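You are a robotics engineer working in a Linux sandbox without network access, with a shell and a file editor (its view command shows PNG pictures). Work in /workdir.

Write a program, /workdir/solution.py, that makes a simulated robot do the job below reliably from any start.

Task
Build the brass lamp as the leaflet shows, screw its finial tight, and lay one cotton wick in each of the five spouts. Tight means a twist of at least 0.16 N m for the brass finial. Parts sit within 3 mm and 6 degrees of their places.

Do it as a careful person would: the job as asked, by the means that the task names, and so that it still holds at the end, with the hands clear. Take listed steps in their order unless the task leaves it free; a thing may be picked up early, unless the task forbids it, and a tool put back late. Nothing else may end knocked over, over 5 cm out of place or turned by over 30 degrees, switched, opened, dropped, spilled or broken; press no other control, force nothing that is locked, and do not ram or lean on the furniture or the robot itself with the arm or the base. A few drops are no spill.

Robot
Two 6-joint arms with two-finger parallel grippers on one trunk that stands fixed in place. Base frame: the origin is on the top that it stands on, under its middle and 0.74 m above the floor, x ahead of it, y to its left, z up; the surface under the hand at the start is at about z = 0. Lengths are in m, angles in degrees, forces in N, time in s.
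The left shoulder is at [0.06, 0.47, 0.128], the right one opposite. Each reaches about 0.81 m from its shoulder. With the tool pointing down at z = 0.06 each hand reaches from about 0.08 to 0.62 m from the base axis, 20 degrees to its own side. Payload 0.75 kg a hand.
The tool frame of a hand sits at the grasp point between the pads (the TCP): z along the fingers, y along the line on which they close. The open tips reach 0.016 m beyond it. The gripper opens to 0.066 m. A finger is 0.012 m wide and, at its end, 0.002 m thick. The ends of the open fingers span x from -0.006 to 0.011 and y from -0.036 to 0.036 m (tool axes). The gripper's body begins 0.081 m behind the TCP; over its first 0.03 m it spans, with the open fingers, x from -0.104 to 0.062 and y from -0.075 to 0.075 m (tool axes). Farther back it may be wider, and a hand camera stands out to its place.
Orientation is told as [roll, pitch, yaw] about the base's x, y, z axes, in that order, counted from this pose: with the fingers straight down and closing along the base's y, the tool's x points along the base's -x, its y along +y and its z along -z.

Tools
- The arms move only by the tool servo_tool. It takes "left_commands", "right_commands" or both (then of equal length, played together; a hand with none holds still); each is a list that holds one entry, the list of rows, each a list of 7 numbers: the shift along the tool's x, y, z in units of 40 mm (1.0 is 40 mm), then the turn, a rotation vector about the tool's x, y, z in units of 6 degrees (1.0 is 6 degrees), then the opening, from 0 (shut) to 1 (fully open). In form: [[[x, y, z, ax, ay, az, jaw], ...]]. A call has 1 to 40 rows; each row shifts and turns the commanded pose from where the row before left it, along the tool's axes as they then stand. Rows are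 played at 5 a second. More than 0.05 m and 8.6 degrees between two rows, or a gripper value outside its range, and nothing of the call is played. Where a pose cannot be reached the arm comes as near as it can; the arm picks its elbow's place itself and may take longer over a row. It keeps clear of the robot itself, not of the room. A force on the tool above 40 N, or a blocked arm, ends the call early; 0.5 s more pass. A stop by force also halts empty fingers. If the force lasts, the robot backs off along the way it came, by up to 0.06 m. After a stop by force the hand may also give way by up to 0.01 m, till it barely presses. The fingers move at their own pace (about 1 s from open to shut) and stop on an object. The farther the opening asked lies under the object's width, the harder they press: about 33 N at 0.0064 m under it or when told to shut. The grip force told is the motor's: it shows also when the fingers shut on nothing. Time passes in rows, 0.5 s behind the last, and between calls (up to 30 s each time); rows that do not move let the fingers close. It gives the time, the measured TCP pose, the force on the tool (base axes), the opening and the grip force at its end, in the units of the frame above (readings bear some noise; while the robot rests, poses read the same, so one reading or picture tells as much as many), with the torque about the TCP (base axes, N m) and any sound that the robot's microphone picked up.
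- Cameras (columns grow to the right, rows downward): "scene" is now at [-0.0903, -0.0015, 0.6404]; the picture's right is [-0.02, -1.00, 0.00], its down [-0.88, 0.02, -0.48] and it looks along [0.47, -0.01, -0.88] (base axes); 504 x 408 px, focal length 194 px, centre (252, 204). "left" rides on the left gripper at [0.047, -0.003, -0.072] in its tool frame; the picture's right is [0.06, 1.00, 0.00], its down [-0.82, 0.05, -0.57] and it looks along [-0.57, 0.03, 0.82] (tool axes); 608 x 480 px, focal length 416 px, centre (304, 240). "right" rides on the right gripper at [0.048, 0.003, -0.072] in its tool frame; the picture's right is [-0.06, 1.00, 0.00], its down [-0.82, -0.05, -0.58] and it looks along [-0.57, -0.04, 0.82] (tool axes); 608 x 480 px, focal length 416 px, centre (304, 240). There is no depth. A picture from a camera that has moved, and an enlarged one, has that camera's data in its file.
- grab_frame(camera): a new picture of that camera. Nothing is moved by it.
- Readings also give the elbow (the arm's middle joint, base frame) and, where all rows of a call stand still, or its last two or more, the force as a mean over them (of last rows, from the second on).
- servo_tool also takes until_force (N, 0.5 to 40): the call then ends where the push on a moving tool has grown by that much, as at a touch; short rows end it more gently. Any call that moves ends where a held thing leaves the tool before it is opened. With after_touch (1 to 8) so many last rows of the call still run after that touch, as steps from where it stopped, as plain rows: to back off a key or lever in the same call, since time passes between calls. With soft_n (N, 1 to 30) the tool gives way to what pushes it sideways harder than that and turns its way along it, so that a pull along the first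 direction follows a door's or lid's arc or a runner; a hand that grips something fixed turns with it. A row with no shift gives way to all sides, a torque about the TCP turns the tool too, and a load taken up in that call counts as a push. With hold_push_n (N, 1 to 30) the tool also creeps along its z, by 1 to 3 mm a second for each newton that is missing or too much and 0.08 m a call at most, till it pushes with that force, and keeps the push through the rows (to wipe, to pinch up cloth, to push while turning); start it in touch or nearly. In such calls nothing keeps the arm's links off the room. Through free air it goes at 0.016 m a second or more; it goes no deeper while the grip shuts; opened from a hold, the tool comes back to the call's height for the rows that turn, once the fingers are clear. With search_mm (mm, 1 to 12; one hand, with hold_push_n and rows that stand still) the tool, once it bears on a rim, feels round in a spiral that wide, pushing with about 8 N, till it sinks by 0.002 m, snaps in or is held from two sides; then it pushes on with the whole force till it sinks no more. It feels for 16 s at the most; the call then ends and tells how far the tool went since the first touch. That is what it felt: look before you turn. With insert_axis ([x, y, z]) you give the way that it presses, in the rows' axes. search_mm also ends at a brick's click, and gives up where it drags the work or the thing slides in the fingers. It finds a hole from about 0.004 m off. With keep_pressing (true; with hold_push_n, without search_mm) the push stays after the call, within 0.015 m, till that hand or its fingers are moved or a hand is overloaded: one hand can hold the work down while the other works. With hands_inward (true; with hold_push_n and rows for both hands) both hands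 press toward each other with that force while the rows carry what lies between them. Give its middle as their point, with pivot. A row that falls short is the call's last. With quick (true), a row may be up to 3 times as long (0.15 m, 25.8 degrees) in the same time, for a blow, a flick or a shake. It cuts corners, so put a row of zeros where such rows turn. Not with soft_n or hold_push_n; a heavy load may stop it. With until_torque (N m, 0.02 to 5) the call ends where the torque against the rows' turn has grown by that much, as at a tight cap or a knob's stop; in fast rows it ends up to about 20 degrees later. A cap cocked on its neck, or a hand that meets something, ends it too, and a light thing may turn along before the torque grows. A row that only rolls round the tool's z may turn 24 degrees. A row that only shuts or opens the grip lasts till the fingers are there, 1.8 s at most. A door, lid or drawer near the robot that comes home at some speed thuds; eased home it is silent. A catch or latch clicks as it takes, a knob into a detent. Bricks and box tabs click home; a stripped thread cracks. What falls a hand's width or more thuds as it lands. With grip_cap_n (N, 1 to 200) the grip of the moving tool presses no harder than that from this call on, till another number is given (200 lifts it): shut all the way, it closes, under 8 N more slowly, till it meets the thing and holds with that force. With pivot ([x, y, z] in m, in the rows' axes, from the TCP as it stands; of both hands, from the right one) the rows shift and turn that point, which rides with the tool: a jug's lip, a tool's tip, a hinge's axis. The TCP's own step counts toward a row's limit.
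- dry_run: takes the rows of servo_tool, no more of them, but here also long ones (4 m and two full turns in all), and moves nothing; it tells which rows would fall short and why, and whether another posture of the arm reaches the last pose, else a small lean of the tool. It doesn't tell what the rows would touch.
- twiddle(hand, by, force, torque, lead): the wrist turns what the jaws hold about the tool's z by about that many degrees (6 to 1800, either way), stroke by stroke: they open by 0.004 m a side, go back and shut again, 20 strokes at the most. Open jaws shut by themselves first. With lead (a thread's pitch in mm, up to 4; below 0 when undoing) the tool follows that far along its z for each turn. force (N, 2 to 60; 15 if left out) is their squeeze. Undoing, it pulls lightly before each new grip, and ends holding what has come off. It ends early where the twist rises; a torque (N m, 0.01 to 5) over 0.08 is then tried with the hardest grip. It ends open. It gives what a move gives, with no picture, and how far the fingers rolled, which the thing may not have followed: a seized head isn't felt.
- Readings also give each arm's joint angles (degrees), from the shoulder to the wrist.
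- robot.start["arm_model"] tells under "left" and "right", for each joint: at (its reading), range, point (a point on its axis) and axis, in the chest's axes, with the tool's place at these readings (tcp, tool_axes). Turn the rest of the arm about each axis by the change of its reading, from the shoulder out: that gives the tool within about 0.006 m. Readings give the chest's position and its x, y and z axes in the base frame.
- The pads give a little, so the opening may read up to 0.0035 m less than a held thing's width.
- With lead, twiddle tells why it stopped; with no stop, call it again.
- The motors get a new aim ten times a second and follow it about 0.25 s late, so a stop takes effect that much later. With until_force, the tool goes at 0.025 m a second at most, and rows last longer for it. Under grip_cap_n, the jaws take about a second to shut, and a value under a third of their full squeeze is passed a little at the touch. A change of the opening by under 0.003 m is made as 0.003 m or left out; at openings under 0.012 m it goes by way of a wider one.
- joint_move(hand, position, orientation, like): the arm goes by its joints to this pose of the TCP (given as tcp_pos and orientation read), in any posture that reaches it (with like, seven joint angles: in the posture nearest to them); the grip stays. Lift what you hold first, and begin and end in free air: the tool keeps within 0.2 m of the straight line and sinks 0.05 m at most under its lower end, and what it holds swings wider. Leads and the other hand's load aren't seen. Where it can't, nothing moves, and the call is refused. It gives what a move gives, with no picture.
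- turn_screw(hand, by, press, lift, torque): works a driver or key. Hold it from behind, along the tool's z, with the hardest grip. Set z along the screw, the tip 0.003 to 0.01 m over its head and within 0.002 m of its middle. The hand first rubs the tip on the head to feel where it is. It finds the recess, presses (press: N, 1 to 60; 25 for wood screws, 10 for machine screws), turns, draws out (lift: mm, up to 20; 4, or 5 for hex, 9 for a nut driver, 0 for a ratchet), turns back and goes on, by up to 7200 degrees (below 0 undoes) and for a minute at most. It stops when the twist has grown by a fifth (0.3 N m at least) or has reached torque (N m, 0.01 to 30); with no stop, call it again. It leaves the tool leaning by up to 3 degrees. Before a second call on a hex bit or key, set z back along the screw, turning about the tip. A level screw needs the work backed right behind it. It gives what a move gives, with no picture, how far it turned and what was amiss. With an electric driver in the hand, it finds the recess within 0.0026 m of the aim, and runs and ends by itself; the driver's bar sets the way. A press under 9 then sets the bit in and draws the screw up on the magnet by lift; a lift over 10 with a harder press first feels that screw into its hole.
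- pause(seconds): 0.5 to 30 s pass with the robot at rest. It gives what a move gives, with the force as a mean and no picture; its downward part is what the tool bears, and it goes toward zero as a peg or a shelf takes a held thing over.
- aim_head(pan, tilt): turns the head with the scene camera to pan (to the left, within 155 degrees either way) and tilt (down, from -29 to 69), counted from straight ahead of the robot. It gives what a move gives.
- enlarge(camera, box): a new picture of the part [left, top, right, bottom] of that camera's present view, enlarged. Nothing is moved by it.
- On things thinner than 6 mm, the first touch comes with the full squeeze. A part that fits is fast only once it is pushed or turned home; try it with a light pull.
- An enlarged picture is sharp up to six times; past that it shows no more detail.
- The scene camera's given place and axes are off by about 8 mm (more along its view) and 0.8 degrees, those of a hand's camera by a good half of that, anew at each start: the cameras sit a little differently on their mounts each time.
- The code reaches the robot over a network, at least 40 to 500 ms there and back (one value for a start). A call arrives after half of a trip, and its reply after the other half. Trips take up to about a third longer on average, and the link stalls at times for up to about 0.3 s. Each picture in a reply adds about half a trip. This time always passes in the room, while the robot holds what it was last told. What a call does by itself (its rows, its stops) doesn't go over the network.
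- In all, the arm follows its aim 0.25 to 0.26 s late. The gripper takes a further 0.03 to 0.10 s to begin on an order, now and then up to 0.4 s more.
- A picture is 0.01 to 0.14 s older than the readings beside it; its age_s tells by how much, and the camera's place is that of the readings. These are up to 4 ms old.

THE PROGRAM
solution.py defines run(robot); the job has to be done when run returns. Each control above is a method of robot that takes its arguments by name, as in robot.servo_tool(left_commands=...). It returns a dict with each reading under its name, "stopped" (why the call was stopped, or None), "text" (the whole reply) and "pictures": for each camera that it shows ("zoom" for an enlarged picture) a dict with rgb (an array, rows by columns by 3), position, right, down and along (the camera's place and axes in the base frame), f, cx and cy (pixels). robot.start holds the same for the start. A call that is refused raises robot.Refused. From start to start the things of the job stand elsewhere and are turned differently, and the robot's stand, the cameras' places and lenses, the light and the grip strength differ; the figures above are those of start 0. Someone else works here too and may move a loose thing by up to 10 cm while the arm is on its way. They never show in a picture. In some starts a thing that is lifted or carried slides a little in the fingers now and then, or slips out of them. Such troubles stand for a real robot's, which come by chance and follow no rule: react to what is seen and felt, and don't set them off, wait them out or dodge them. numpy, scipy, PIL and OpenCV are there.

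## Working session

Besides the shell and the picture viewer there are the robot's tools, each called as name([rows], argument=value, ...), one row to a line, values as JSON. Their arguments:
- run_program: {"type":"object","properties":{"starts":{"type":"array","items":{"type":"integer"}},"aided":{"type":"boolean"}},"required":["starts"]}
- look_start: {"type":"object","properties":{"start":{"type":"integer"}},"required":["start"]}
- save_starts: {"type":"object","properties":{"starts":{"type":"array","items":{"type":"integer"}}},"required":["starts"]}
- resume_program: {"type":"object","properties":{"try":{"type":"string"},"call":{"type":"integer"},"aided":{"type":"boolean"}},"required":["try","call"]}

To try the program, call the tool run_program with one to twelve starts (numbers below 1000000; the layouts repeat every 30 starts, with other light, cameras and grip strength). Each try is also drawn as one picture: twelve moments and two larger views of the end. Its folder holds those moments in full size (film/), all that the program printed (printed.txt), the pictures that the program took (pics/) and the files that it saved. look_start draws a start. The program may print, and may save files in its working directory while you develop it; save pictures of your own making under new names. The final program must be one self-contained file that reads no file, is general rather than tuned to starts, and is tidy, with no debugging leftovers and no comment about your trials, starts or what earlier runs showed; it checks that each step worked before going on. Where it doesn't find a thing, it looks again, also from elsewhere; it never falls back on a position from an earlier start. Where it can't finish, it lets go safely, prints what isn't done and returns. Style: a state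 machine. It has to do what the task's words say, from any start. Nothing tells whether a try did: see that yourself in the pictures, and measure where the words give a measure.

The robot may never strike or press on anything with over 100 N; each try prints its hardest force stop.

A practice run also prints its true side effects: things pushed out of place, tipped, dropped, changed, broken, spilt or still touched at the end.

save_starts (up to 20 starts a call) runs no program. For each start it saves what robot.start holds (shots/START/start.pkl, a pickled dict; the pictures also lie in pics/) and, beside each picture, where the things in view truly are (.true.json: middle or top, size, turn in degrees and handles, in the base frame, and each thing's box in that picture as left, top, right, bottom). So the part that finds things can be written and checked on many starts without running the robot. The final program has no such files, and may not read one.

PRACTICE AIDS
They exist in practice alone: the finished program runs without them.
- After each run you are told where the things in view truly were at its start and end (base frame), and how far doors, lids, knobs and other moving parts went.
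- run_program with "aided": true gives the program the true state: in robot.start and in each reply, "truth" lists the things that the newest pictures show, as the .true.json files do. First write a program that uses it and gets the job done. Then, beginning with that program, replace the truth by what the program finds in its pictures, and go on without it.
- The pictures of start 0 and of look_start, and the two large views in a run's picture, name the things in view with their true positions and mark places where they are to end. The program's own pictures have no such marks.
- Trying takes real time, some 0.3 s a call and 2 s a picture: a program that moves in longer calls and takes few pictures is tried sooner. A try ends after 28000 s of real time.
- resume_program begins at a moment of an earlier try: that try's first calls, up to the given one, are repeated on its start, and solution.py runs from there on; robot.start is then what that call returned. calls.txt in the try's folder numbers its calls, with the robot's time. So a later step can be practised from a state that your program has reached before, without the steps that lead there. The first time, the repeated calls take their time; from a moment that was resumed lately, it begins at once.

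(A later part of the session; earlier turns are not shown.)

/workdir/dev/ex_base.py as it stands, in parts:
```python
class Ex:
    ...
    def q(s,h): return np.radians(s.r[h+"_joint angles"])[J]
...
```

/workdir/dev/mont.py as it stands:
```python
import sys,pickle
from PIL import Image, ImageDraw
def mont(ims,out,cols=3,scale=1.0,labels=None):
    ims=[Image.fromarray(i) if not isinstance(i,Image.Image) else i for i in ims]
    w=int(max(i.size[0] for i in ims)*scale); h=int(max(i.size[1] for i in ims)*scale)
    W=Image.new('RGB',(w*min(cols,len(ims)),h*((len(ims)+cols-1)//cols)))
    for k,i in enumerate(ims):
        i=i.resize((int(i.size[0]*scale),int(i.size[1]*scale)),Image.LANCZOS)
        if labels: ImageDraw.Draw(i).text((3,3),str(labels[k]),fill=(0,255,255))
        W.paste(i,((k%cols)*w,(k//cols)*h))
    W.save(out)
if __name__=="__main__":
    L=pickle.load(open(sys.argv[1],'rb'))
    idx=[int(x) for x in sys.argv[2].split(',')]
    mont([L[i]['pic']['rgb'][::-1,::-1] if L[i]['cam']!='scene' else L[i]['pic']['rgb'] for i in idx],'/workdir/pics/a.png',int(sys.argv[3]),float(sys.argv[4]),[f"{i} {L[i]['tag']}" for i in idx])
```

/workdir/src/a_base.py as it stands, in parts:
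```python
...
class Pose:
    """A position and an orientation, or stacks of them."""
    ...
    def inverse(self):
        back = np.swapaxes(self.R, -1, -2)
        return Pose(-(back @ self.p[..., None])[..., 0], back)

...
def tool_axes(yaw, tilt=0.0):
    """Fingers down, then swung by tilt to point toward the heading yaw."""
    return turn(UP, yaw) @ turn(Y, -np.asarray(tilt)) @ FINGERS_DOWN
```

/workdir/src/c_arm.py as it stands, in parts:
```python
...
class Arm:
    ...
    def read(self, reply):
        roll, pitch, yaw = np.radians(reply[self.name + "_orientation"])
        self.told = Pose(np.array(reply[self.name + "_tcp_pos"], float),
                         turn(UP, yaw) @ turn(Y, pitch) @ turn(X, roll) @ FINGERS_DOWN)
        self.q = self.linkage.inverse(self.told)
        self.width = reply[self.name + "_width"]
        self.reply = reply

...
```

View /workdir/start0/pics/000_scene.png

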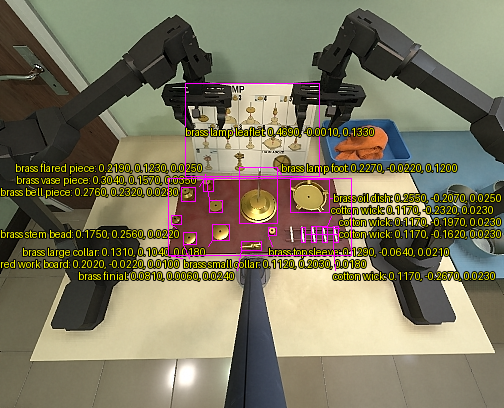

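```bash
cd /workdir; cat lay.txt | head -70; ls runs/008_start11 runs/007_start0; cat solution.py | tail -50; cat runs/008_start11/printed.txt | head -60
```

```text
start 0
    brass lamp foot (0.227, -0.022, 0.12) {'size': [0.132, 0.132, 0.217], 'yaw': 90.0, 'tilt': 0, 'foot_top_z': [0.012, 0.229]}
    brass bell piece (0.276, 0.232, 0.028) {'size': [0.052, 0.049, 0.032], 'yaw': -77.0, 'tilt': 0, 'foot_top_z': [0.012, 0.044]}
    brass large collar (0.131, 0.104, 0.018) {'size': [0.054, 0.051, 0.011], 'yaw': 103.0, 'tilt': 0, 'foot_top_z': [0.012, 0.023]}
    brass vase piece (0.304, 0.157, 0.035) {'size': [0.038, 0.036, 0.045], 'yaw': -146.0, 'tilt': 0, 'foot_top_z': [0.012, 0.057]}
    brass small collar (0.112, 0.203, 0.018) {'size': [0.04, 0.038, 0.011], 'yaw': 90.0, 'tilt': 0, 'foot_top_z': [0.012, 0.023]}
    brass stem bead (0.175, 0.256, 0.022) {'size': [0.03, 0.029, 0.02], 'yaw': -62.0, 'tilt': 0, 'foot_top_z': [0.012, 0.032]}
    brass flared piece (0.219, 0.123, 0.025) {'size': [0.044, 0.042, 0.025], 'yaw': 122.0, 'tilt': 0, 'foot_top_z': [0.012, 0.037]}
    brass top sleeve (0.129, -0.064, 0.021) {'size': [0.023, 0.022, 0.018], 'yaw': 33.0, 'tilt': 0, 'foot_top_z': [0.012, 0.03]}
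    brass oil dish (0.255, -0.207, 0.025) {'size': [0.129, 0.135, 0.025], 'yaw': -80.0, 'tilt': 0, 'foot_top_z': [0.012, 0.037]}
    cotton wick (0.117, -0.162, 0.023) {'size': [0.052, 0.007, 0.006], 'yaw': 0.0, 'tilt': 0, 'foot_top_z': [0.02, 0.026]}
    cotton wick (0.117, -0.197, 0.023) {'size': [0.052, 0.007, 0.006], 'yaw': 0.0, 'tilt': 0, 'foot_top_z': [0.02, 0.026]}
    cotton wick (0.117, -0.232, 0.023) {'size': [0.052, 0.007, 0.006], 'yaw': 0.0, 'tilt': 0, 'foot_top_z': [0.02, 0.026]}
    cotton wick (0.117, -0.267, 0.023) {'size': [0.052, 0.007, 0.006], 'yaw': 0.0, 'tilt': 0, 'foot_top_z': [0.02, 0.026]}
    brass finial (0.081, 0.006, 0.024) {'size': [0.024, 0.024, 0.062], 'yaw': -174.0, 'tilt': 89, 'foot_top_z': [0.011, 0.037]}
    brass lamp leaflet (0.469, -0.001, 0.133) {'size': [0.42, 0.193, 0.265], 'yaw': -93.0, 'tilt': 0, 'foot_top_z': [0.0, 0.265]}
    red work board (0.202, -0.022, 0.01) {'size': [0.58, 0.28, 0.02], 'yaw': -90.0, 'tilt': 0, 'foot_top_z': [0.0, 0.02]}
start 1
    brass lamp foot (0.277, 0.078, 0.12) {'size': [0.132, 0.132, 0.217], 'yaw': 90.0, 'tilt': 0, 'foot_top_z': [0.012, 0.229]}
    brass bell piece (0.337, 0.351, 0.028) {'size': [0.052, 0.049, 0.032], 'yaw': -149.0, 'tilt': 0, 'foot_top_z': [0.012, 0.044]}
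    brass large collar (0.104, 0.136, 0.014) {'size': [0.054, 0.051, 0.011], 'yaw': -22.0, 'tilt': 26, 'foot_top_z': [-0.005, 0.034]}
    brass vase piece (0.315, 0.184, 0.035) {'size': [0.038, 0.036, 0.045], 'yaw': 23.0, 'tilt': 0, 'foot_top_z': [0.012, 0.057]}
    brass small collar (0.132, 0.298, 0.018) {'size': [0.04, 0.038, 0.011], 'yaw': 164.0, 'tilt': 0, 'foot_top_z': [0.012, 0.023]}
    brass stem bead (0.198, 0.318, 0.022) {'size': [0.03, 0.029, 0.02], 'yaw': 23.0, 'tilt': 0, 'foot_top_z': [0.012, 0.032]}
    brass flared piece (0.096, 0.049, 0.013) {'size': [0.044, 0.042, 0.025], 'yaw': 139.0, 'tilt': 0, 'foot_top_z': [0.0, 0.025]}
    brass top sleeve (0.155, 0.046, 0.021) {'size': [0.023, 0.022, 0.018], 'yaw': 10.0, 'tilt': 0, 'foot_top_z': [0.012, 0.03]}
    brass oil dish (0.305, -0.107, 0.025) {'size': [0.129, 0.135, 0.025], 'yaw': -80.0, 'tilt': 0, 'foot_top_z': [0.012, 0.037]}
    cotton wick (0.167, -0.027, 0.023) {'size': [0.052, 0.007, 0.006], 'yaw': 0.0, 'tilt': 0, 'foot_top_z': [0.02, 0.026]}
    cotton wick (0.167, -0.062, 0.023) {'size': [0.052, 0.007, 0.006], 'yaw': 0.0, 'tilt': 0, 'foot_top_z': [0.02, 0.026]}
    cotton wick (0.167, -0.097, 0.023) {'size': [0.052, 0.007, 0.006], 'yaw': 0.0, 'tilt': 0, 'foot_top_z': [0.02, 0.026]}
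    cotton wick (0.167, -0.132, 0.023) {'size': [0.052, 0.007, 0.006], 'yaw': 0.0, 'tilt': 0, 'foot_top_z': [0.02, 0.026]}
    cotton wick (0.167, -0.167, 0.023) {'size': [0.052, 0.007, 0.006], 'yaw': 0.0, 'tilt': 0, 'foot_top_z': [0.02, 0.026]}
    brass finial (0.26, 0.229, 0.024) {'size': [0.024, 0.024, 0.062], 'yaw': 106.0, 'tilt': 89, 'foot_top_z': [0.011, 0.037]}
    brass lamp leaflet (0.516, 0.029, 0.133) {'size': [0.42, 0.193, 0.265], 'yaw': -90.0, 'tilt': 0, 'foot_top_z': [0.0, 0.265]}
start 2
    brass lamp foot (0.377, 0.028, 0.12) {'size': [0.132, 0.132, 0.217], 'yaw': 90.0, 'tilt': 0, 'foot_top_z': [0.012, 0.229]}
    brass bell piece (0.443, 0.276, 0.028) {'size': [0.052, 0.049, 0.032], 'yaw': -45.0, 'tilt': 0, 'foot_top_z': [0.012, 0.044]}
    brass large collar (0.253, 0.143, 0.018) {'size': [0.054, 0.051, 0.011], 'yaw': 75.0, 'tilt': 0, 'foot_top_z': [0.012, 0.023]}
    brass vase piece (0.437, 0.163, 0.035) {'size': [0.038, 0.036, 0.045], 'yaw': 90.0, 'tilt': 0, 'foot_top_z': [0.012, 0.057]}
    brass small collar (0.298, 0.264, 0.018) {'size': [0.04, 0.038, 0.011], 'yaw': 63.0, 'tilt': 0, 'foot_top_z': [0.012, 0.023]}
    brass stem bead (0.381, 0.207, 0.022) {'size': [0.03, 0.029, 0.02], 'yaw': 45.0, 'tilt': 0, 'foot_top_z': [0.012, 0.032]}
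    brass flared piece (0.358, 0.139, 0.025) {'size': [0.044, 0.042, 0.025], 'yaw': -171.0, 'tilt': 0, 'foot_top_z': [0.012, 0.037]}
    brass top sleeve (0.259, 0.076, 0.021) {'size': [0.023, 0.022, 0.018], 'yaw': 84.0, 'tilt': 0, 'foot_top_z': [0.012, 0.03]}
    brass oil dish (0.405, -0.165, 0.025) {'size': [0.129, 0.135, 0.025], 'yaw': 98.0, 'tilt': 0, 'foot_top_z': [0.012, 0.037]}
    cotton wick (0.267, -0.112, 0.023) {'size': [0.052, 0.007, 0.006], 'yaw': 0.0, 'tilt': 0, 'foot_top_z': [0.02, 0.026]}
    cotton wick (0.267, -0.217, 0.023) {'size': [0.052, 0.007, 0.006], 'yaw': 0.0, 'tilt': 0, 'foot_top_z': [0.02, 0.026]}
    brass finial (0.195, -0.074, 0.015) {'size': [0.024, 0.024, 0.062], 'yaw': -97.0, 'tilt': 117, 'foot_top_z': [-0.01, 0.04]}
    red work board (0.352, 0.028, 0.01) {'size': [0.58, 0.28, 0.02], 'yaw': -90.0, 'tilt': 0, 'foot_top_z': [0.0, 0.02]}
    brass lamp leaflet (0.615, 0.032, 0.133) {'size': [0.42, 0.193, 0.265], 'yaw': -92.0, 'tilt': 0, 'foot_top_z': [0.0, 0.265]}
start 3
    brass lamp foot (0.378, -0.028, 0.12) {'size': [0.132, 0.132, 0.217], 'yaw': 90.0, 'tilt': 0, 'foot_top_z': [0.012, 0.229]}
    brass bell piece (0.406, 0.238, 0.028) {'size': [0.052, 0.049, 0.032], 'yaw': -166.0, 'tilt': 0, 'foot_top_z': [0.012, 0.044]}
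    brass large collar (0.202, 0.122, 0.013) {'size': [0.054, 0.051, 0.011], 'yaw': -88.0, 'tilt': 23, 'foot_top_z': [-0.002, 0.029]}
    brass vase piece (0.466, 0.12, 0.035) {'size': [0.038, 0.036, 0.045], 'yaw': 7.0, 'tilt': 0, 'foot_top_z': [0.012, 0.057]}
    brass small collar (0.263, 0.24, 0.018) {'size': [0.04, 0.038, 0.011], 'yaw': -70.0, 'tilt': 0, 'foot_top_z': [0.012, 0.023]}
    brass stem bead (0.285, 0.178, 0.022) {'size': [0.03, 0.029, 0.02], 'yaw': -64.0, 'tilt': 0, 'foot_top_z': [0.012, 0.032]}
    brass flared piece (0.376, 0.08, 0.025) {'size': [0.044, 0.042, 0.025], 'yaw': 10.0, 'tilt': 0, 'foot_top_z': [0.012, 0.037]}
    brass top sleeve (0.285, 0.067, 0.021) {'size': [0.023, 0.022, 0.018], 'yaw': 96.0, 'tilt': 0, 'foot_top_z': [0.012, 0.03]}
    brass oil dish (0.405, -0.213, 0.025) {'size': [0.129, 0.135, 0.025], 'yaw': -80.0, 'tilt': 0, 'foot_top_z': [0.012, 0.037]}
    cotton wick (0.268, -0.133, 0.023) {'size': [0.052, 0.007, 0.006], 'yaw': 0.0, 'tilt': 0, 'foot_top_z': [0.02, 0.026]}
    cotton wick (0.268, -0.238, 0.023) {'size': [0.052, 0.007, 0.006], 'yaw': 0.0, 'tilt': 0, 'foot_top_z': [0.02, 0.026]}
    cotton wick (0.268, -0.273, 0.023) {'size': [0.052, 0.007, 0.006], 'yaw': 0.0, 'tilt': 0, 'foot_top_z': [0.02, 0.026]}
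    brass finial (0.126, 0.025, 0.012) {'size': [0.024, 0.024, 0.062], 'yaw': 7.0, 'tilt': 90, 'foot_top_z': [-0.004, 0.028]}
    red work board (0.353, -0.028, 0.01) {'size': [0.58, 0.28, 0.02], 'yaw': -90.0, 'tilt': 0, 'foot_top_z': [0.0, 0.02]}
    brass lamp leaflet (0.62, -0.039, 0.133) {'size': [0.42, 0.193, 0.265], 'yaw': -93.0, 'tilt': 0, 'foot_top_z': [0.0, 0.265]}
    orange t-shirt (0.63, -0.451, 0.036) {'corners': [[0.532, -0.407, 0.006], [0.701, -0.55, 0.008], [0.731, -0.501, 0.008], [0.583, -0.333, 0.012]], 'top_z': 0.115, 'own_corners': [[0.709, -0.446, 0.005], [0.637, -0.455, 0.005], [0.581, -0.353, 0.005], [0.685, -0.528, 0.005]], 'lies_open': 0.2, 'neck': [0.546, -0.428, 0.009]}
start 4
    brass lamp foot (0.277, 0.078, 0.12) {'size': [0.132, 0.132, 0.217], 'yaw': 90.0, 'tilt': 0, 'foot_top_z': [0.012, 0.229]}
    brass bell piece (0.337, 0.303, 0.028) {'size': [0.052, 0.049, 0.032], 'yaw': 90.0, 'tilt': 0, 'foot_top_z': [0.012, 0.044]}
    brass large collar (0.128, 0.204, 0.018) {'size': [0.054, 0.051, 0.011], 'yaw': 45.0, 'tilt': 0, 'foot_top_z': [0.012, 0.023]}
runs/007_start0:
calls.txt
film
film.png
log.pkl
pics
printed.txt
solution.py

runs/008_start11:
calls.txt
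film
film.png
pics
printed.txt
solution.py
        return s.play(h,[[0,0,0,0,0,0,s.jaw[h]]],**kw)
    def keep(s,tag,cam,r,pic):
        s.log.append(dict(tag=tag,cam=cam,pic=pic,truth=r.get("truth"),state={k:v for k,v in s.r.items() if k not in("pictures","truth","text","arm_model")}))
        return pic
    def snap(s,cam,tag=""):
        r=s.robot.grab_frame(camera=cam); return s.keep(tag,cam,r,r["pictures"][cam])
    def zoom(s,cam,box,tag=""):
        r=s.robot.enlarge(camera=cam,box=[int(b) for b in box]); return s.keep(tag,cam,r,r["pictures"]["zoom"])
    def zoom_at(s,cam,pic,P,half,tag=""):
        d=np.array(P)-pic["position"]; z=d@pic["along"]
        u=pic["cx"]+pic["f"]*(d@pic["right"])/z; v=pic["cy"]+pic["f"]*(d@pic["down"])/z
        H,W=pic["rgb"].shape[:2]; h=min(pic["f"]*half/z,H/2); w=h*W/H
        u=np.clip(u,w,W-w); v=np.clip(v,h,H-h)
        return s.zoom(cam,[u-w,v-h,u+w,v+h],tag)
    def look(s,h,P,d,yaw,elev,fine=1,via=None):
        R=tool(yaw,55.2-elev); along=R@unit([-0.57,0,0.82])
        p=np.array(P)-d*along-R@np.array([0.047,0,-0.072])
        if via is not None:
            a,B=s.pose(h)
            if a[2]<via-0.005: s.go(h,[a[0],a[1],via],B,0)
            s.go(h,[p[0],p[1],max(via,p[2])],R,0)
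        s.go(h,p,R,fine)
    def truth(s,name,r=None):
        return [t for t in (r or s.robot.start)["truth"] if name in t["name"]]
    def save(s): pickle.dump(s.log,open("log.pkl","wb"))
def run(robot):
    e=Ex(robot); h="left"; np.set_printoptions(precision=1,suppress=True,linewidth=200)
    K=Kin(robot.start["arm_model"][h],np.array([0,0,0.128]))
    e.go("right",[0.27,-0.4,0.25],tool(20,0),0)
    C={}
    def rep(tag):
        p,R=e.pose(h); q=e.q(h); qc,_=K.ik(C["p"],C["R"],q); qm,_=K.ik(p,R,q)
        print(f"{tag:14s} meas-cmd",(p-C["p"])*1000,np.degrees(rvec(R@C["R"].T)),"dq",np.round(np.degrees(qm-qc),2).tolist(),"F",e.r[h+"_contact_force"],"t",e.r["time"])
    def jm(p,yaw,tilt):
        R=tool(yaw,tilt); e.r=robot.joint_move(hand=h,position=list(p),orientation=[float(x) for x in to_rpy(R)]); C.update(p=np.array(p),R=R); rep("jm")
    def mv(d,n=1,tag=None,**kw):
        p1=C["p"]+np.array(d)/1000; e.play(h,e.rows(h,p1,C["R"],n=n,p0=C["p"],Ra=C["R"]),**kw); C["p"]=p1; rep(tag or f"{d}/{n}")
    jm([0.25,0.15,0.25],-50,0)
    mv([0,0,0]); mv([0,0,0],4); mv([0,0,13]); mv([0,0,0],4); mv([0,0,5]); mv([0,0,5])
    for i in range(2):
        mv([0,0,-50],2); mv([0,0,0],3); mv([0,0,50],2); mv([0,0,0],3)
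    mv([0,0,-150],4); mv([0,0,0],3); mv([0,0,12]); mv([0,0,0],3); mv([0,0,138],4); mv([0,0,0],3)
    mv([0,0,-50],10); mv([0,0,50],10)
    mv([50,0,0],5); mv([-50,0,0],5); mv([0,50,0],5); mv([0,-50,0],5)
    for i in range(5): mv([0,0,-2])
    mv([0,0,-20],4,until_force=10); mv([0,0,0],2)
    jm([0.2,0.2,0.08],-60,30)
    mv([0,0,0]); mv([0,0,12]); mv([0,0,0],3); mv([0,0,30],3); mv([0,0,-30],3)
    r=e.play(h,e.rows(h,C["p"]-[0,0,0.09],C["R"],n=15,p0=C["p"],Ra=C["R"]),until_force=8); print(r["text"])
    C["p"]=e.pose(h)[0]; rep("touch"); mv([0,0,0],3); mv([0,0,5]); mv([0,0,5]); mv([0,0,30],3)
jm             meas-cmd [  3.4  -3.3 -12.7] [2.1 1.2 0.5] dq [-0.19, 2.41, -0.58, 0.01, 0.61, 0.3] F [5.5, -7.6, 3.4] t 3.3
[0, 0, 0]/1    meas-cmd [  2.8  -2.7 -13.6] [2.1 1.2 0.5] dq [-0.16, 2.24, -0.19, 0.01, 0.39, 0.33] F [4.6, -7.7, 4.2] t 4.1
[0, 0, 0]/4    meas-cmd [  2.6  -2.6 -13.6] [2.1 1.2 0.4] dq [-0.14, 2.2, -0.14, 0.0, 0.38, 0.25] F [4.5, -7.2, 3.6] t 5.5
[0, 0, 13]/1   meas-cmd [  1.9  -1.3 -18.3] [2.3 1.3 0.3] dq [-0.11, 1.88, 1.17, -0.07, -0.41, 0.17] F [0.5, 0.0, -4.0] t 6.3
[0, 0, 0]/4    meas-cmd [  2.   -1.6 -17.5] [2.2 1.3 0.2] dq [-0.14, 1.88, 1.02, 0.01, -0.37, 0.05] F [0.3, -2.3, -4.1] t 7.7
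[0, 0, 5]/1    meas-cmd [  1.3  -0.9 -17.6] [2.2 1.3 0.2] dq [-0.11, 1.63, 1.36, 0.01, -0.46, 0.08] F [-0.1, 0.4, -4.7] t 8.5
[0, 0, 5]/1    meas-cmd [  1.7  -1.5 -15.5] [1.9 1.1 0.2] dq [-0.09, 1.56, 1.03, -0.04, -0.36, 0.1] F [-0.3, 1.2, -5.4] t 9.3
[0, 0, -50]/2  meas-cmd [  1.5  -1.7 -12.4] [ 1.9  1.1 -0. ] dq [-0.04, 1.99, -0.1, -0.04, 0.35, -0.05] F [4.2, -9.2, 2.9] t 10.3
[0, 0, 0]/3    meas-cmd [  1.4  -1.4 -12.9] [ 1.9  1.  -0. ] dq [-0.04, 1.87, 0.15, -0.06, 0.12, -0.05] F [3.7, -6.6, 3.0] t 11.5
[0, 0, 50]/2   meas-cmd [  1.7  -0.5 -13.5] [ 1.5  0.9 -0.1] dq [-0.17, 1.08, 1.25, -0.03, -0.61, -0.28] F [-2.0, 1.7, -4.3] t 12.5
[0, 0, 0]/3    meas-cmd [  1.7  -0.3 -12.1] [ 1.4  0.8 -0. ] dq [-0.18, 1.01, 1.07, -0.04, -0.45, -0.19] F [-1.9, 3.2, -3.8] t 13.7
[0, 0, -50]/2  meas-cmd [  2.1  -1.2 -11.4] [ 1.7  1.1 -0.1] dq [-0.19, 1.81, -0.08, 0.02, 0.29, -0.3] F [4.5, -7.0, 2.8] t 14.6
[0, 0, 0]/3    meas-cmd [  2.   -1.4 -13.1] [ 1.7  1.1 -0.1] dq [-0.16, 1.85, 0.2, 0.02, -0.03, -0.27] F [5.1, -6.6, 3.3] t 15.8
[0, 0, 50]/2   meas-cmd [  1.5  -0.5 -11. ] [ 1.3  0.8 -0. ] dq [-0.18, 0.98, 0.9, 0.04, -0.37, -0.18] F [-1.2, 4.4, -4.4] t 16.8
[0, 0, 0]/3    meas-cmd [  1.6  -0.4 -10. ] [ 1.2  0.7 -0.1] dq [-0.19, 0.93, 0.77, 0.02, -0.28, -0.29] F [-1.7, 3.3, -4.9] t 18.0
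[0, 0, -150]/4 meas-cmd [0.1 1.2 2.7] [ 0.1  0.1 -0.1] dq [-0.12, -0.28, -0.18, 0.02, 0.56, -0.22] F [-0.1, -0.3, 2.6] t 19.4
[0, 0, 0]/3    meas-cmd [-0.3  1.6  1. ] [ 0.2  0.1 -0.1] dq [-0.1, -0.21, 0.07, 0.03, 0.33, -0.21] F [0.5, 0.1, 3.2] t 20.6
[0, 0, 12]/1   meas-cmd [-1.5  4.  -7.4] [ 1.   0.6 -0.1] dq [-0.11, 0.43, 0.94, -0.01, -0.15, -0.21] F [-2.0, 4.9, -2.7] t 21.4
[0, 0, 0]/3    meas-cmd [-1.4  3.7 -6.9] [ 1.   0.6 -0.1] dq [-0.1, 0.45, 0.8, -0.01, -0.04, -0.2] F [-1.4, 4.1, -2.0] t 22.6
[0, 0, 138]/4  meas-cmd [  1.   -3.4 -12. ] [ 1.6  0.9 -0.1] dq [0.14, 1.62, 0.28, -0.0, -0.07, 0.03] F [-1.4, 2.4, -4.1] t 24.0
[0, 0, 0]/3    meas-cmd [  0.6  -3.4 -10.4] [ 1.5  0.9 -0.1] dq [0.2, 1.55, 0.05, -0.02, 0.12, 0.09] F [-0.8, 3.2, -4.7] t 25.2
[0, 0, -50]/10 meas-cmd [  1.   -2.4 -12.7] [ 1.9  1.2 -0.1] dq [0.03, 2.05, -0.12, 0.06, 0.29, -0.08] F [5.0, -7.5, 3.0] t 27.8
[0, 0, 50]/10  meas-cmd [  0.7  -1.4 -11.8] [ 1.5  0.9 -0. ] dq [0.03, 1.18, 0.8, -0.02, -0.25, 0.02] F [-1.7, 2.7, -4.5] t 30.4
[50, 0, 0]/5   meas-cmd [-2.6  0.4 -5.4] [ 0.5  0.4 -0.1] dq [0.24, -0.1, 1.18, 0.04, -0.39, 0.15] F [-5.1, 6.9, -6.7] t 32.0
[-50, 0, 0]/5  meas-cmd [  2.9  -3.8 -13.2] [ 1.9  1.2 -0.1] dq [-0.11, 2.13, -0.14, 0.05, 0.23, -0.21] F [5.1, -9.1, 4.8] t 33.6
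[0, 50, 0]/5   meas-cmd [  1.2  -4.3 -10.4] [ 1.7  1.1 -0.1] dq [0.27, 1.91, -0.12, -0.02, 0.23, 0.16] F [4.8, -7.5, 4.5] t 35.1
[0, -50, 0]/5  meas-cmd [-0.9  2.1 -4.9] [ 0.5  0.3 -0.1] dq [-0.04, -0.18, 1.18, -0.0, -0.39, -0.15] F [-3.7, 6.6, -5.7] t 36.7
[0, 0, -2]/1   meas-cmd [-0.3  1.4 -3.1] [ 0.5  0.3 -0.1] dq [-0.07, 0.06, 0.53, -0.0, 0.02, -0.17] F [-2.3, 3.8, -1.4] t 37.5
[0, 0, -2]/1   meas-cmd [ 0.1  0.5 -1.3] [ 0.2  0.2 -0.1] dq [-0.08, 0.09, 0.14, 0.05, 0.07, -0.17] F [0.6, 0.7, 2.8] t 38.3
[0, 0, -2]/1   meas-cmd [ 0.2  0.5 -1.9] [ 0.4  0.2 -0.1] dq [-0.05, 0.17, 0.16, -0.04, 0.09, -0.15] F [1.3, -1.7, 4.2] t 39.1
[0, 0, -2]/1   meas-cmd [ 0.4 -0.  -1.1] [ 0.4  0.2 -0.1] dq [-0.03, 0.3, -0.16, -0.04, 0.27, -0.14] F [1.0, -1.4, 4.3] t 39.9
[0, 0, -2]/1   meas-cmd [ 0.4 -0.1 -1.3] [ 0.4  0.2 -0.1] dq [-0.03, 0.31, -0.14, -0.04, 0.24, -0.13] F [1.4, -2.0, 4.2] t 40.7
[0, 0, -20]/4  meas-cmd [ 0.8 -0.8 -4.4] [ 0.7  0.4 -0.1] dq [-0.06, 0.72, -0.05, 0.03, 0.14, -0.16] F [3.0, -3.3, 4.5] t 42.1
[0, 0, 0]/2    meas-cmd [ 0.8 -0.9 -4.9] [ 0.7  0.4 -0.1] dq [-0.05, 0.73, 0.03, 0.03, 0.05, -0.15] F [1.4, -3.0, 3.1] t 43.1
jm             meas-cmd [-0.1  1.5 -7.1] [ 1.6  0.7 -0. ] dq [-0.11, 1.44, -0.23, 0.09, 0.5, -0.22] F [2.8, -6.8, 0.0] t 45.2
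[0, 0, 0]/1    meas-cmd [-0.4  1.7 -7.3] [ 1.6  0.7 -0. ] dq [-0.06, 1.4, -0.15, 0.02, 0.45, -0.12] F [2.9, -6.6, -0.1] t 46.0
[0, 0, 12]/1   meas-cmd [ -2.3   5.3 -12.5] [1.9 0.9 0.1] dq [-0.0, 1.43, 0.89, -0.2, -0.21, 0.25] F [0.6, -1.7, -6.9] t 46.8
[0, 0, 0]/3    meas-cmd [ -2.1   5.2 -12.1] [1.9 0.9 0.1] dq [-0.04, 1.41, 0.82, -0.15, -0.11, 0.17] F [-0.4, -0.3, -5.5] t 48.0
[0, 0, 30]/3   meas-cmd [ -1.9   4.1 -11.6] [ 1.9  0.9 -0. ] dq [0.0, 1.29, 0.74, -0.04, 0.08, 0.01] F [0.2, -1.0, -4.8] t 49.2
[0, 0, -30]/3  meas-cmd [-0.3  0.6  2.2] [0.1 0.1 0. ] dq [-0.0, -0.41, -0.21, 0.12, 0.71, -0.13] F [0.3, -0.2, 3.2] t 50.4
stopped stopped in row 12 (left hand): the force on the tool changed by as much as was asked; the commanded pose now lies on the row's line, as far along as the tool got
time: 53.9
left_tcp_pos: [0.1999, 0.199, 0.0328]
left_orientation: [0.3, -30.3, -61.0]
left_contact_force: [0.2, -2.5, 0.5]
left_moment: [-0.1, -0.25, -0.12]
left_width: 0.0661
left_grip_force: 0.0
left_joint angles: [63.9, -9.5, 0.0, 149.0, -9.9, 10.5, 12.2]
left_elbow: [0.0641, 0.4612, 0.434]
right_tcp_pos: [0.2687, -0.4002, 0.2468]
right_orientation: [0.6, -0.1, 20.0]
right_contact_force: [1.2, 0.2, 2.0]
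right_moment: [-0.06, 0.17, -0.01]
right_width: 0.0661
right_grip_force: 0.0
right_joint angles: [17.9, -26.3, 0.0, 111.8, 0.7, 94.4, -2.1]
right_elbow: [-0.0158, -0.494, 0.4229]
left joints allow a turn about the tool's z of: [190.0, -160.0]
chest position: [-0.0002, -0.0, 0.128]
```

```bash
cd /workdir/dev; python mont.py ../runs/006_start0/log.pkl 1,7,9,11,13,15,17,19,21,23,25,29 4 0.75; python -c "
import pickle
L=pickle.load(open('../runs/006_start0/log.pkl','rb'))
print([(i,l.get('tag'),l.get('cam')) for i,l in enumerate(L)])"
```

```text
[(0, 'tip', 'right'), (1, 'tipz', 'right'), (2, 'gripper front', 'right'), (3, 'gripper front', 'left'), (4, 'gripper side', 'right'), (5, 'gripper side', 'right'), (6, 'foot', 'right'), (7, 'footz', 'right'), (8, 'dish', 'right'), (9, 'dishz', 'right'), (10, 'dish', 'right'), (11, 'dishz', 'right'), (12, 'sleeve', 'right'), (13, 'sleevez', 'right'), (14, 'finial', 'right'), (15, 'finialz', 'right'), (16, 'wick', 'right'), (17, 'wickz', 'right'), (18, 'bell', 'left'), (19, 'bellz', 'left'), (20, 'vase', 'left'), (21, 'vasez', 'left'), (22, 'flared', 'left'), (23, 'flaredz', 'left'), (24, 'large collar', 'left'), (25, 'large collarz', 'left'), (26, 'small collar', 'left'), (27, 'small collarz', 'left'), (28, 'bead', 'left'), (29, 'beadz', 'left')]
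```

View /workdir/pics/a.png

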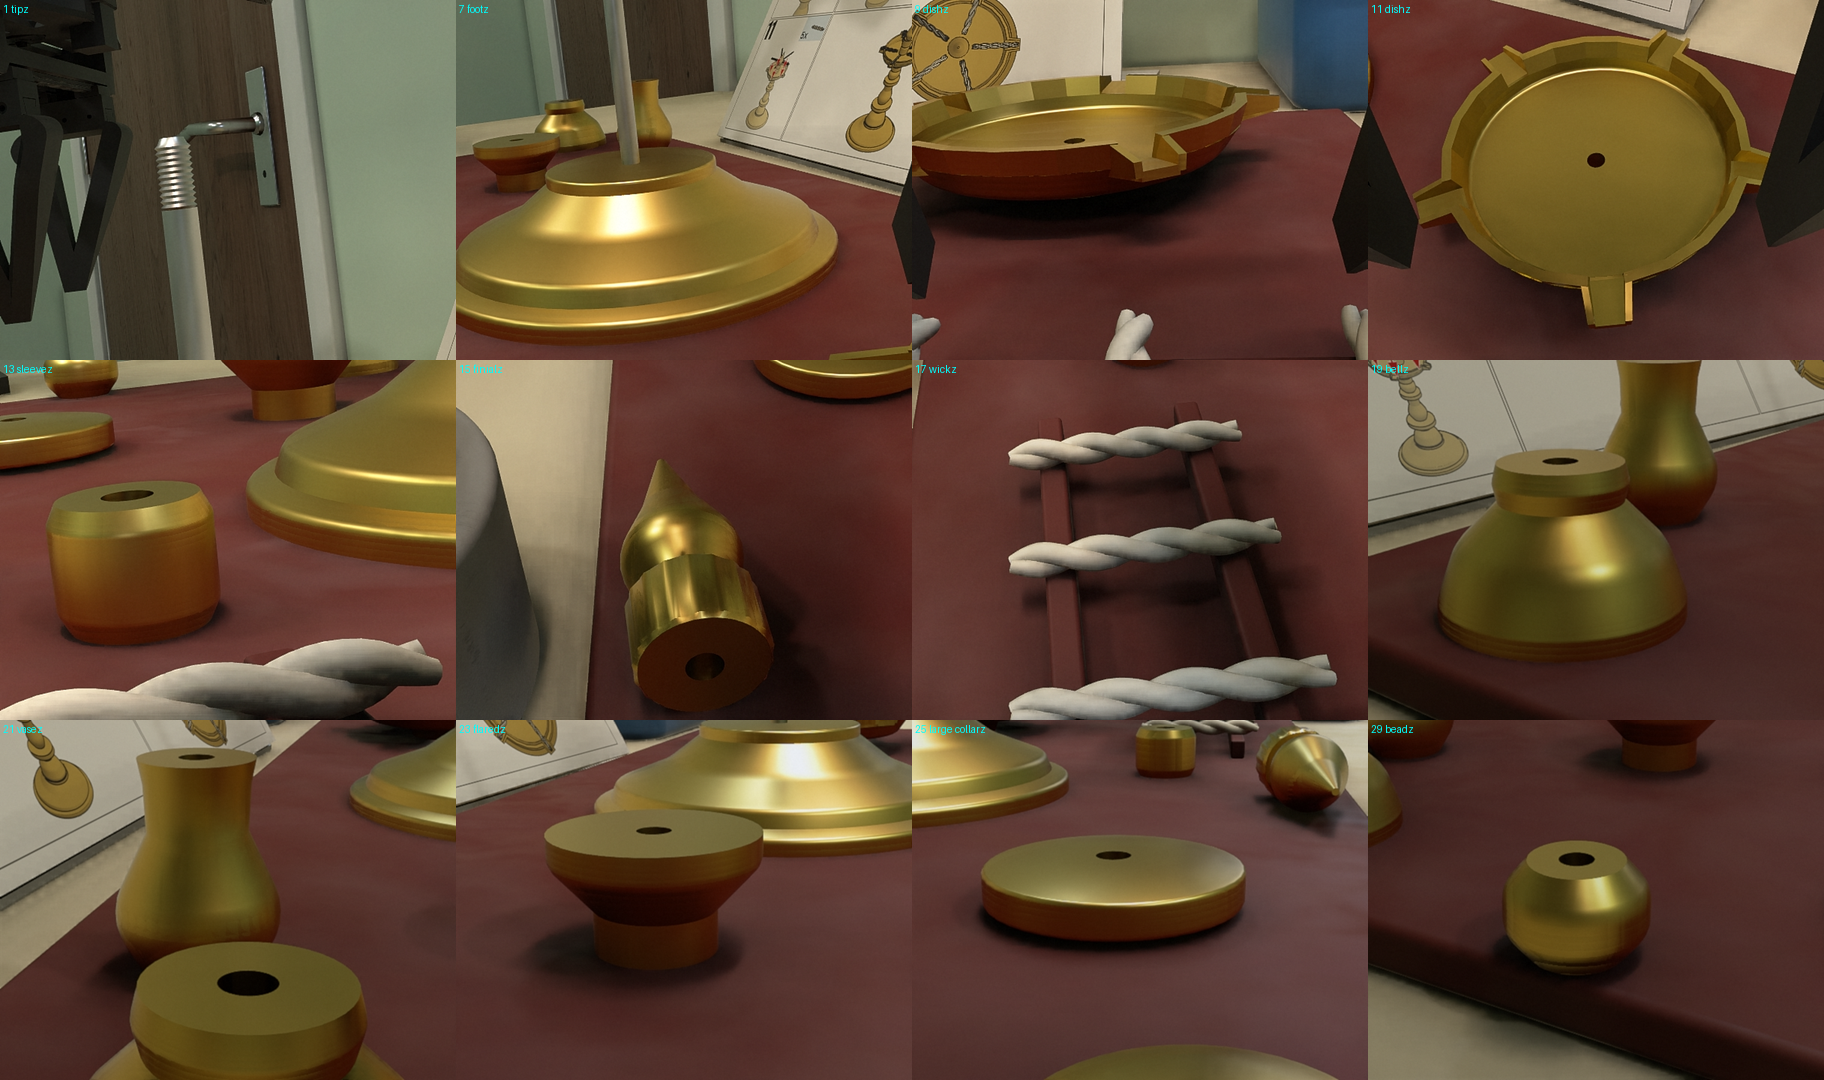

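```bash
cd /workdir/dev; cat > load.py <<'E'
import pickle,sys,glob,os,time,json
exec(''.join(open(f).read() for f in sorted(glob.glob('/workdir/src/*.py'))))
np.set_printoptions(precision=2,suppress=True,linewidth=200)
class Rb: pass
def start(n):
    rb=Rb(); rb.start=pickle.load(open(f'/workdir/shots/{n}/start.pkl','rb')); return rb
def truth(n):
    return json.load(open(glob.glob(f'/workdir/shots/{n}/pics/*scene*.true.json')[0]))
E
python - <<'E'
exec(open('load.py').read())
rb=start(0); a=Arm(rb,'left'); print(a.linkage.lengths,np.degrees(a.linkage.limits).T,np.degrees(a.linkage.crank))
print(str(truth(0))[:600])
for n in range(30):
    T=truth(n); T=T if isinstance(T,list) else T['things']
    f=[t for t in T if 'foot' in t['name']][0]; c=np.array(f['centre']); rb=start(n)
    out=[]
    for h in('left','right'):
        a=Arm(rb,h); q=a.linkage.inverse(Pose(np.array([c[0],c[1],0.255]),tool_axes(0.0))); out.append(np.degrees(q[[1,2,4]]))
    print(n,c[:2],out,a.linkage.shoulder)
E
```

```text
[0.31 0.3  0.2 ] [[-175. -104.    2. -175. -105. -175.]
 [ 175.   70.  178.  175.  126.  175.]] 11.21515355485838
{'time_s': 0.0, 'things': [{'name': 'brass lamp foot', 'centre': [0.227, -0.022, 0.12], 'size': [0.132, 0.132, 0.217], 'yaw': 90.0, 'tilt': 0, 'foot_top_z': [0.012, 0.229], 'box': [239, 167, 277, 223]}, {'name': 'brass bell piece', 'centre': [0.276, 0.232, 0.028], 'size': [0.052, 0.049, 0.032], 'yaw': -77.0, 'tilt': 0, 'foot_top_z': [0.012, 0.044], 'box': [181, 187, 195, 201]}, {'name': 'brass large collar', 'centre': [0.131, 0.104, 0.018], 'size': [0.054, 0.051, 0.011], 'yaw': 103.0, 'tilt': 0, 'foot_top_z': [0.012, 0.023], 'box': [212, 224, 229, 240]}, {'name': 'brass vase piece', 'centre': 
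0 [ 0.23 -0.02] [array([nan, nan, nan]), array([ 27.42,  45.55, 107.02])] [ 0.06 -0.47  0.13]
1 [0.28 0.08] [array([ 19.17,  58.73, 102.1 ]), array([nan, nan, nan])] [ 0.06 -0.47  0.13]
2 [0.38 0.03] [array([nan, nan, nan]), array([nan, nan, nan])] [ 0.06 -0.47  0.13]
3 [ 0.38 -0.03] [array([nan, nan, nan]), array([nan, nan, nan])] [ 0.06 -0.47  0.13]
4 [0.28 0.08] [array([ 19.15,  58.75, 102.1 ]), array([nan, nan, nan])] [ 0.06 -0.47  0.13]
5 [ 0.38 -0.02] [array([nan, nan, nan]), array([nan, nan, nan])] [ 0.06 -0.47  0.13]
6 [0.28 0.08] [array([ 19.15,  58.76, 102.1 ]), array([nan, nan, nan])] [ 0.06 -0.47  0.13]
7 [0.38 0.08] [array([ 38.44,  26.11, 115.45]), array([nan, nan, nan])] [ 0.06 -0.47  0.13]
8 [0.28 0.08] [array([ 19.18,  58.72, 102.1 ]), array([nan, nan, nan])] [ 0.06 -0.47  0.13]
9 [ 0.32 -0.04] [array([nan, nan, nan]), array([ 36.35,  30.08, 113.58])] [ 0.06 -0.47  0.13]
10 [0.31 0.09] [array([ 20.99,  55.88, 103.13]), array([nan, nan, nan])] [ 0.06 -0.47  0.13]
11 [0.38 0.03] [array([nan, nan, nan]), array([nan, nan, nan])] [ 0.06 -0.47  0.13]
12 [0.33 0.03] [array([nan, nan, nan]), array([nan, nan, nan])] [ 0.06 -0.47  0.13]
13 [0.33 0.03] [array([nan, nan, nan]), array([nan, nan, nan])] [ 0.06 -0.47  0.13]
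14 [0.31 0.11] [array([ 17.56,  61.19, 101.25]), array([nan, nan, nan])] [ 0.06 -0.47  0.13]
15 [ 0.38 -0.02] [array([nan, nan, nan]), array([nan, nan, nan])] [ 0.06 -0.47  0.13]
16 [0.28 0.03] [array([ 32.64,  36.57, 110.79]), array([nan, nan, nan])] [ 0.06 -0.47  0.13]
17 [0.28 0.08] [array([ 19.15,  58.75, 102.1 ]), array([nan, nan, nan])] [ 0.06 -0.47  0.13]
18 [ 0.33 -0.07] [array([nan, nan, nan]), array([ 27.88,  44.78, 107.34])] [ 0.06 -0.47  0.13]
19 [ 0.38 -0.02] [array([nan, nan, nan]), array([nan, nan, nan])] [ 0.06 -0.47  0.13]
20 [ 0.26 -0.02] [array([nan, nan, nan]), array([ 33.76,  34.64, 111.6 ])] [ 0.06 -0.47  0.13]
21 [ 0.38 -0.02] [array([nan, nan, nan]), array([nan, nan, nan])] [ 0.06 -0.47  0.13]
22 [0.33 0.1 ] [array([ 21.15,  55.7 , 103.16]), array([nan, nan, nan])] [ 0.06 -0.47  0.13]
23 [0.37 0.03] [array([nan, nan, nan]), array([nan, nan, nan])] [ 0.06 -0.47  0.13]
24 [ 0.28 -0.02] [array([nan, nan, nan]), array([ 34.93,  32.51, 112.56])] [ 0.06 -0.47  0.13]
25 [0.28 0.08] [array([ 19.14,  58.74, 102.12]), array([nan, nan, nan])] [ 0.06 -0.47  0.13]
26 [0.38 0.08] [array([ 38.48,  26.05, 115.47]), array([nan, nan, nan])] [ 0.06 -0.47  0.13]
27 [0.28 0.07] [array([ 20.74,  56.3 , 102.96]), array([nan, nan, nan])] [ 0.06 -0.47  0.13]
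28 [0.28 0.03] [array([ 32.65,  36.56, 110.79]), array([nan, nan, nan])] [ 0.06 -0.47  0.13]
29 [ 0.28 -0.02] [array([nan, nan, nan]), array([ 34.96,  32.49, 112.54])] [ 0.06 -0.47  0.13]
```

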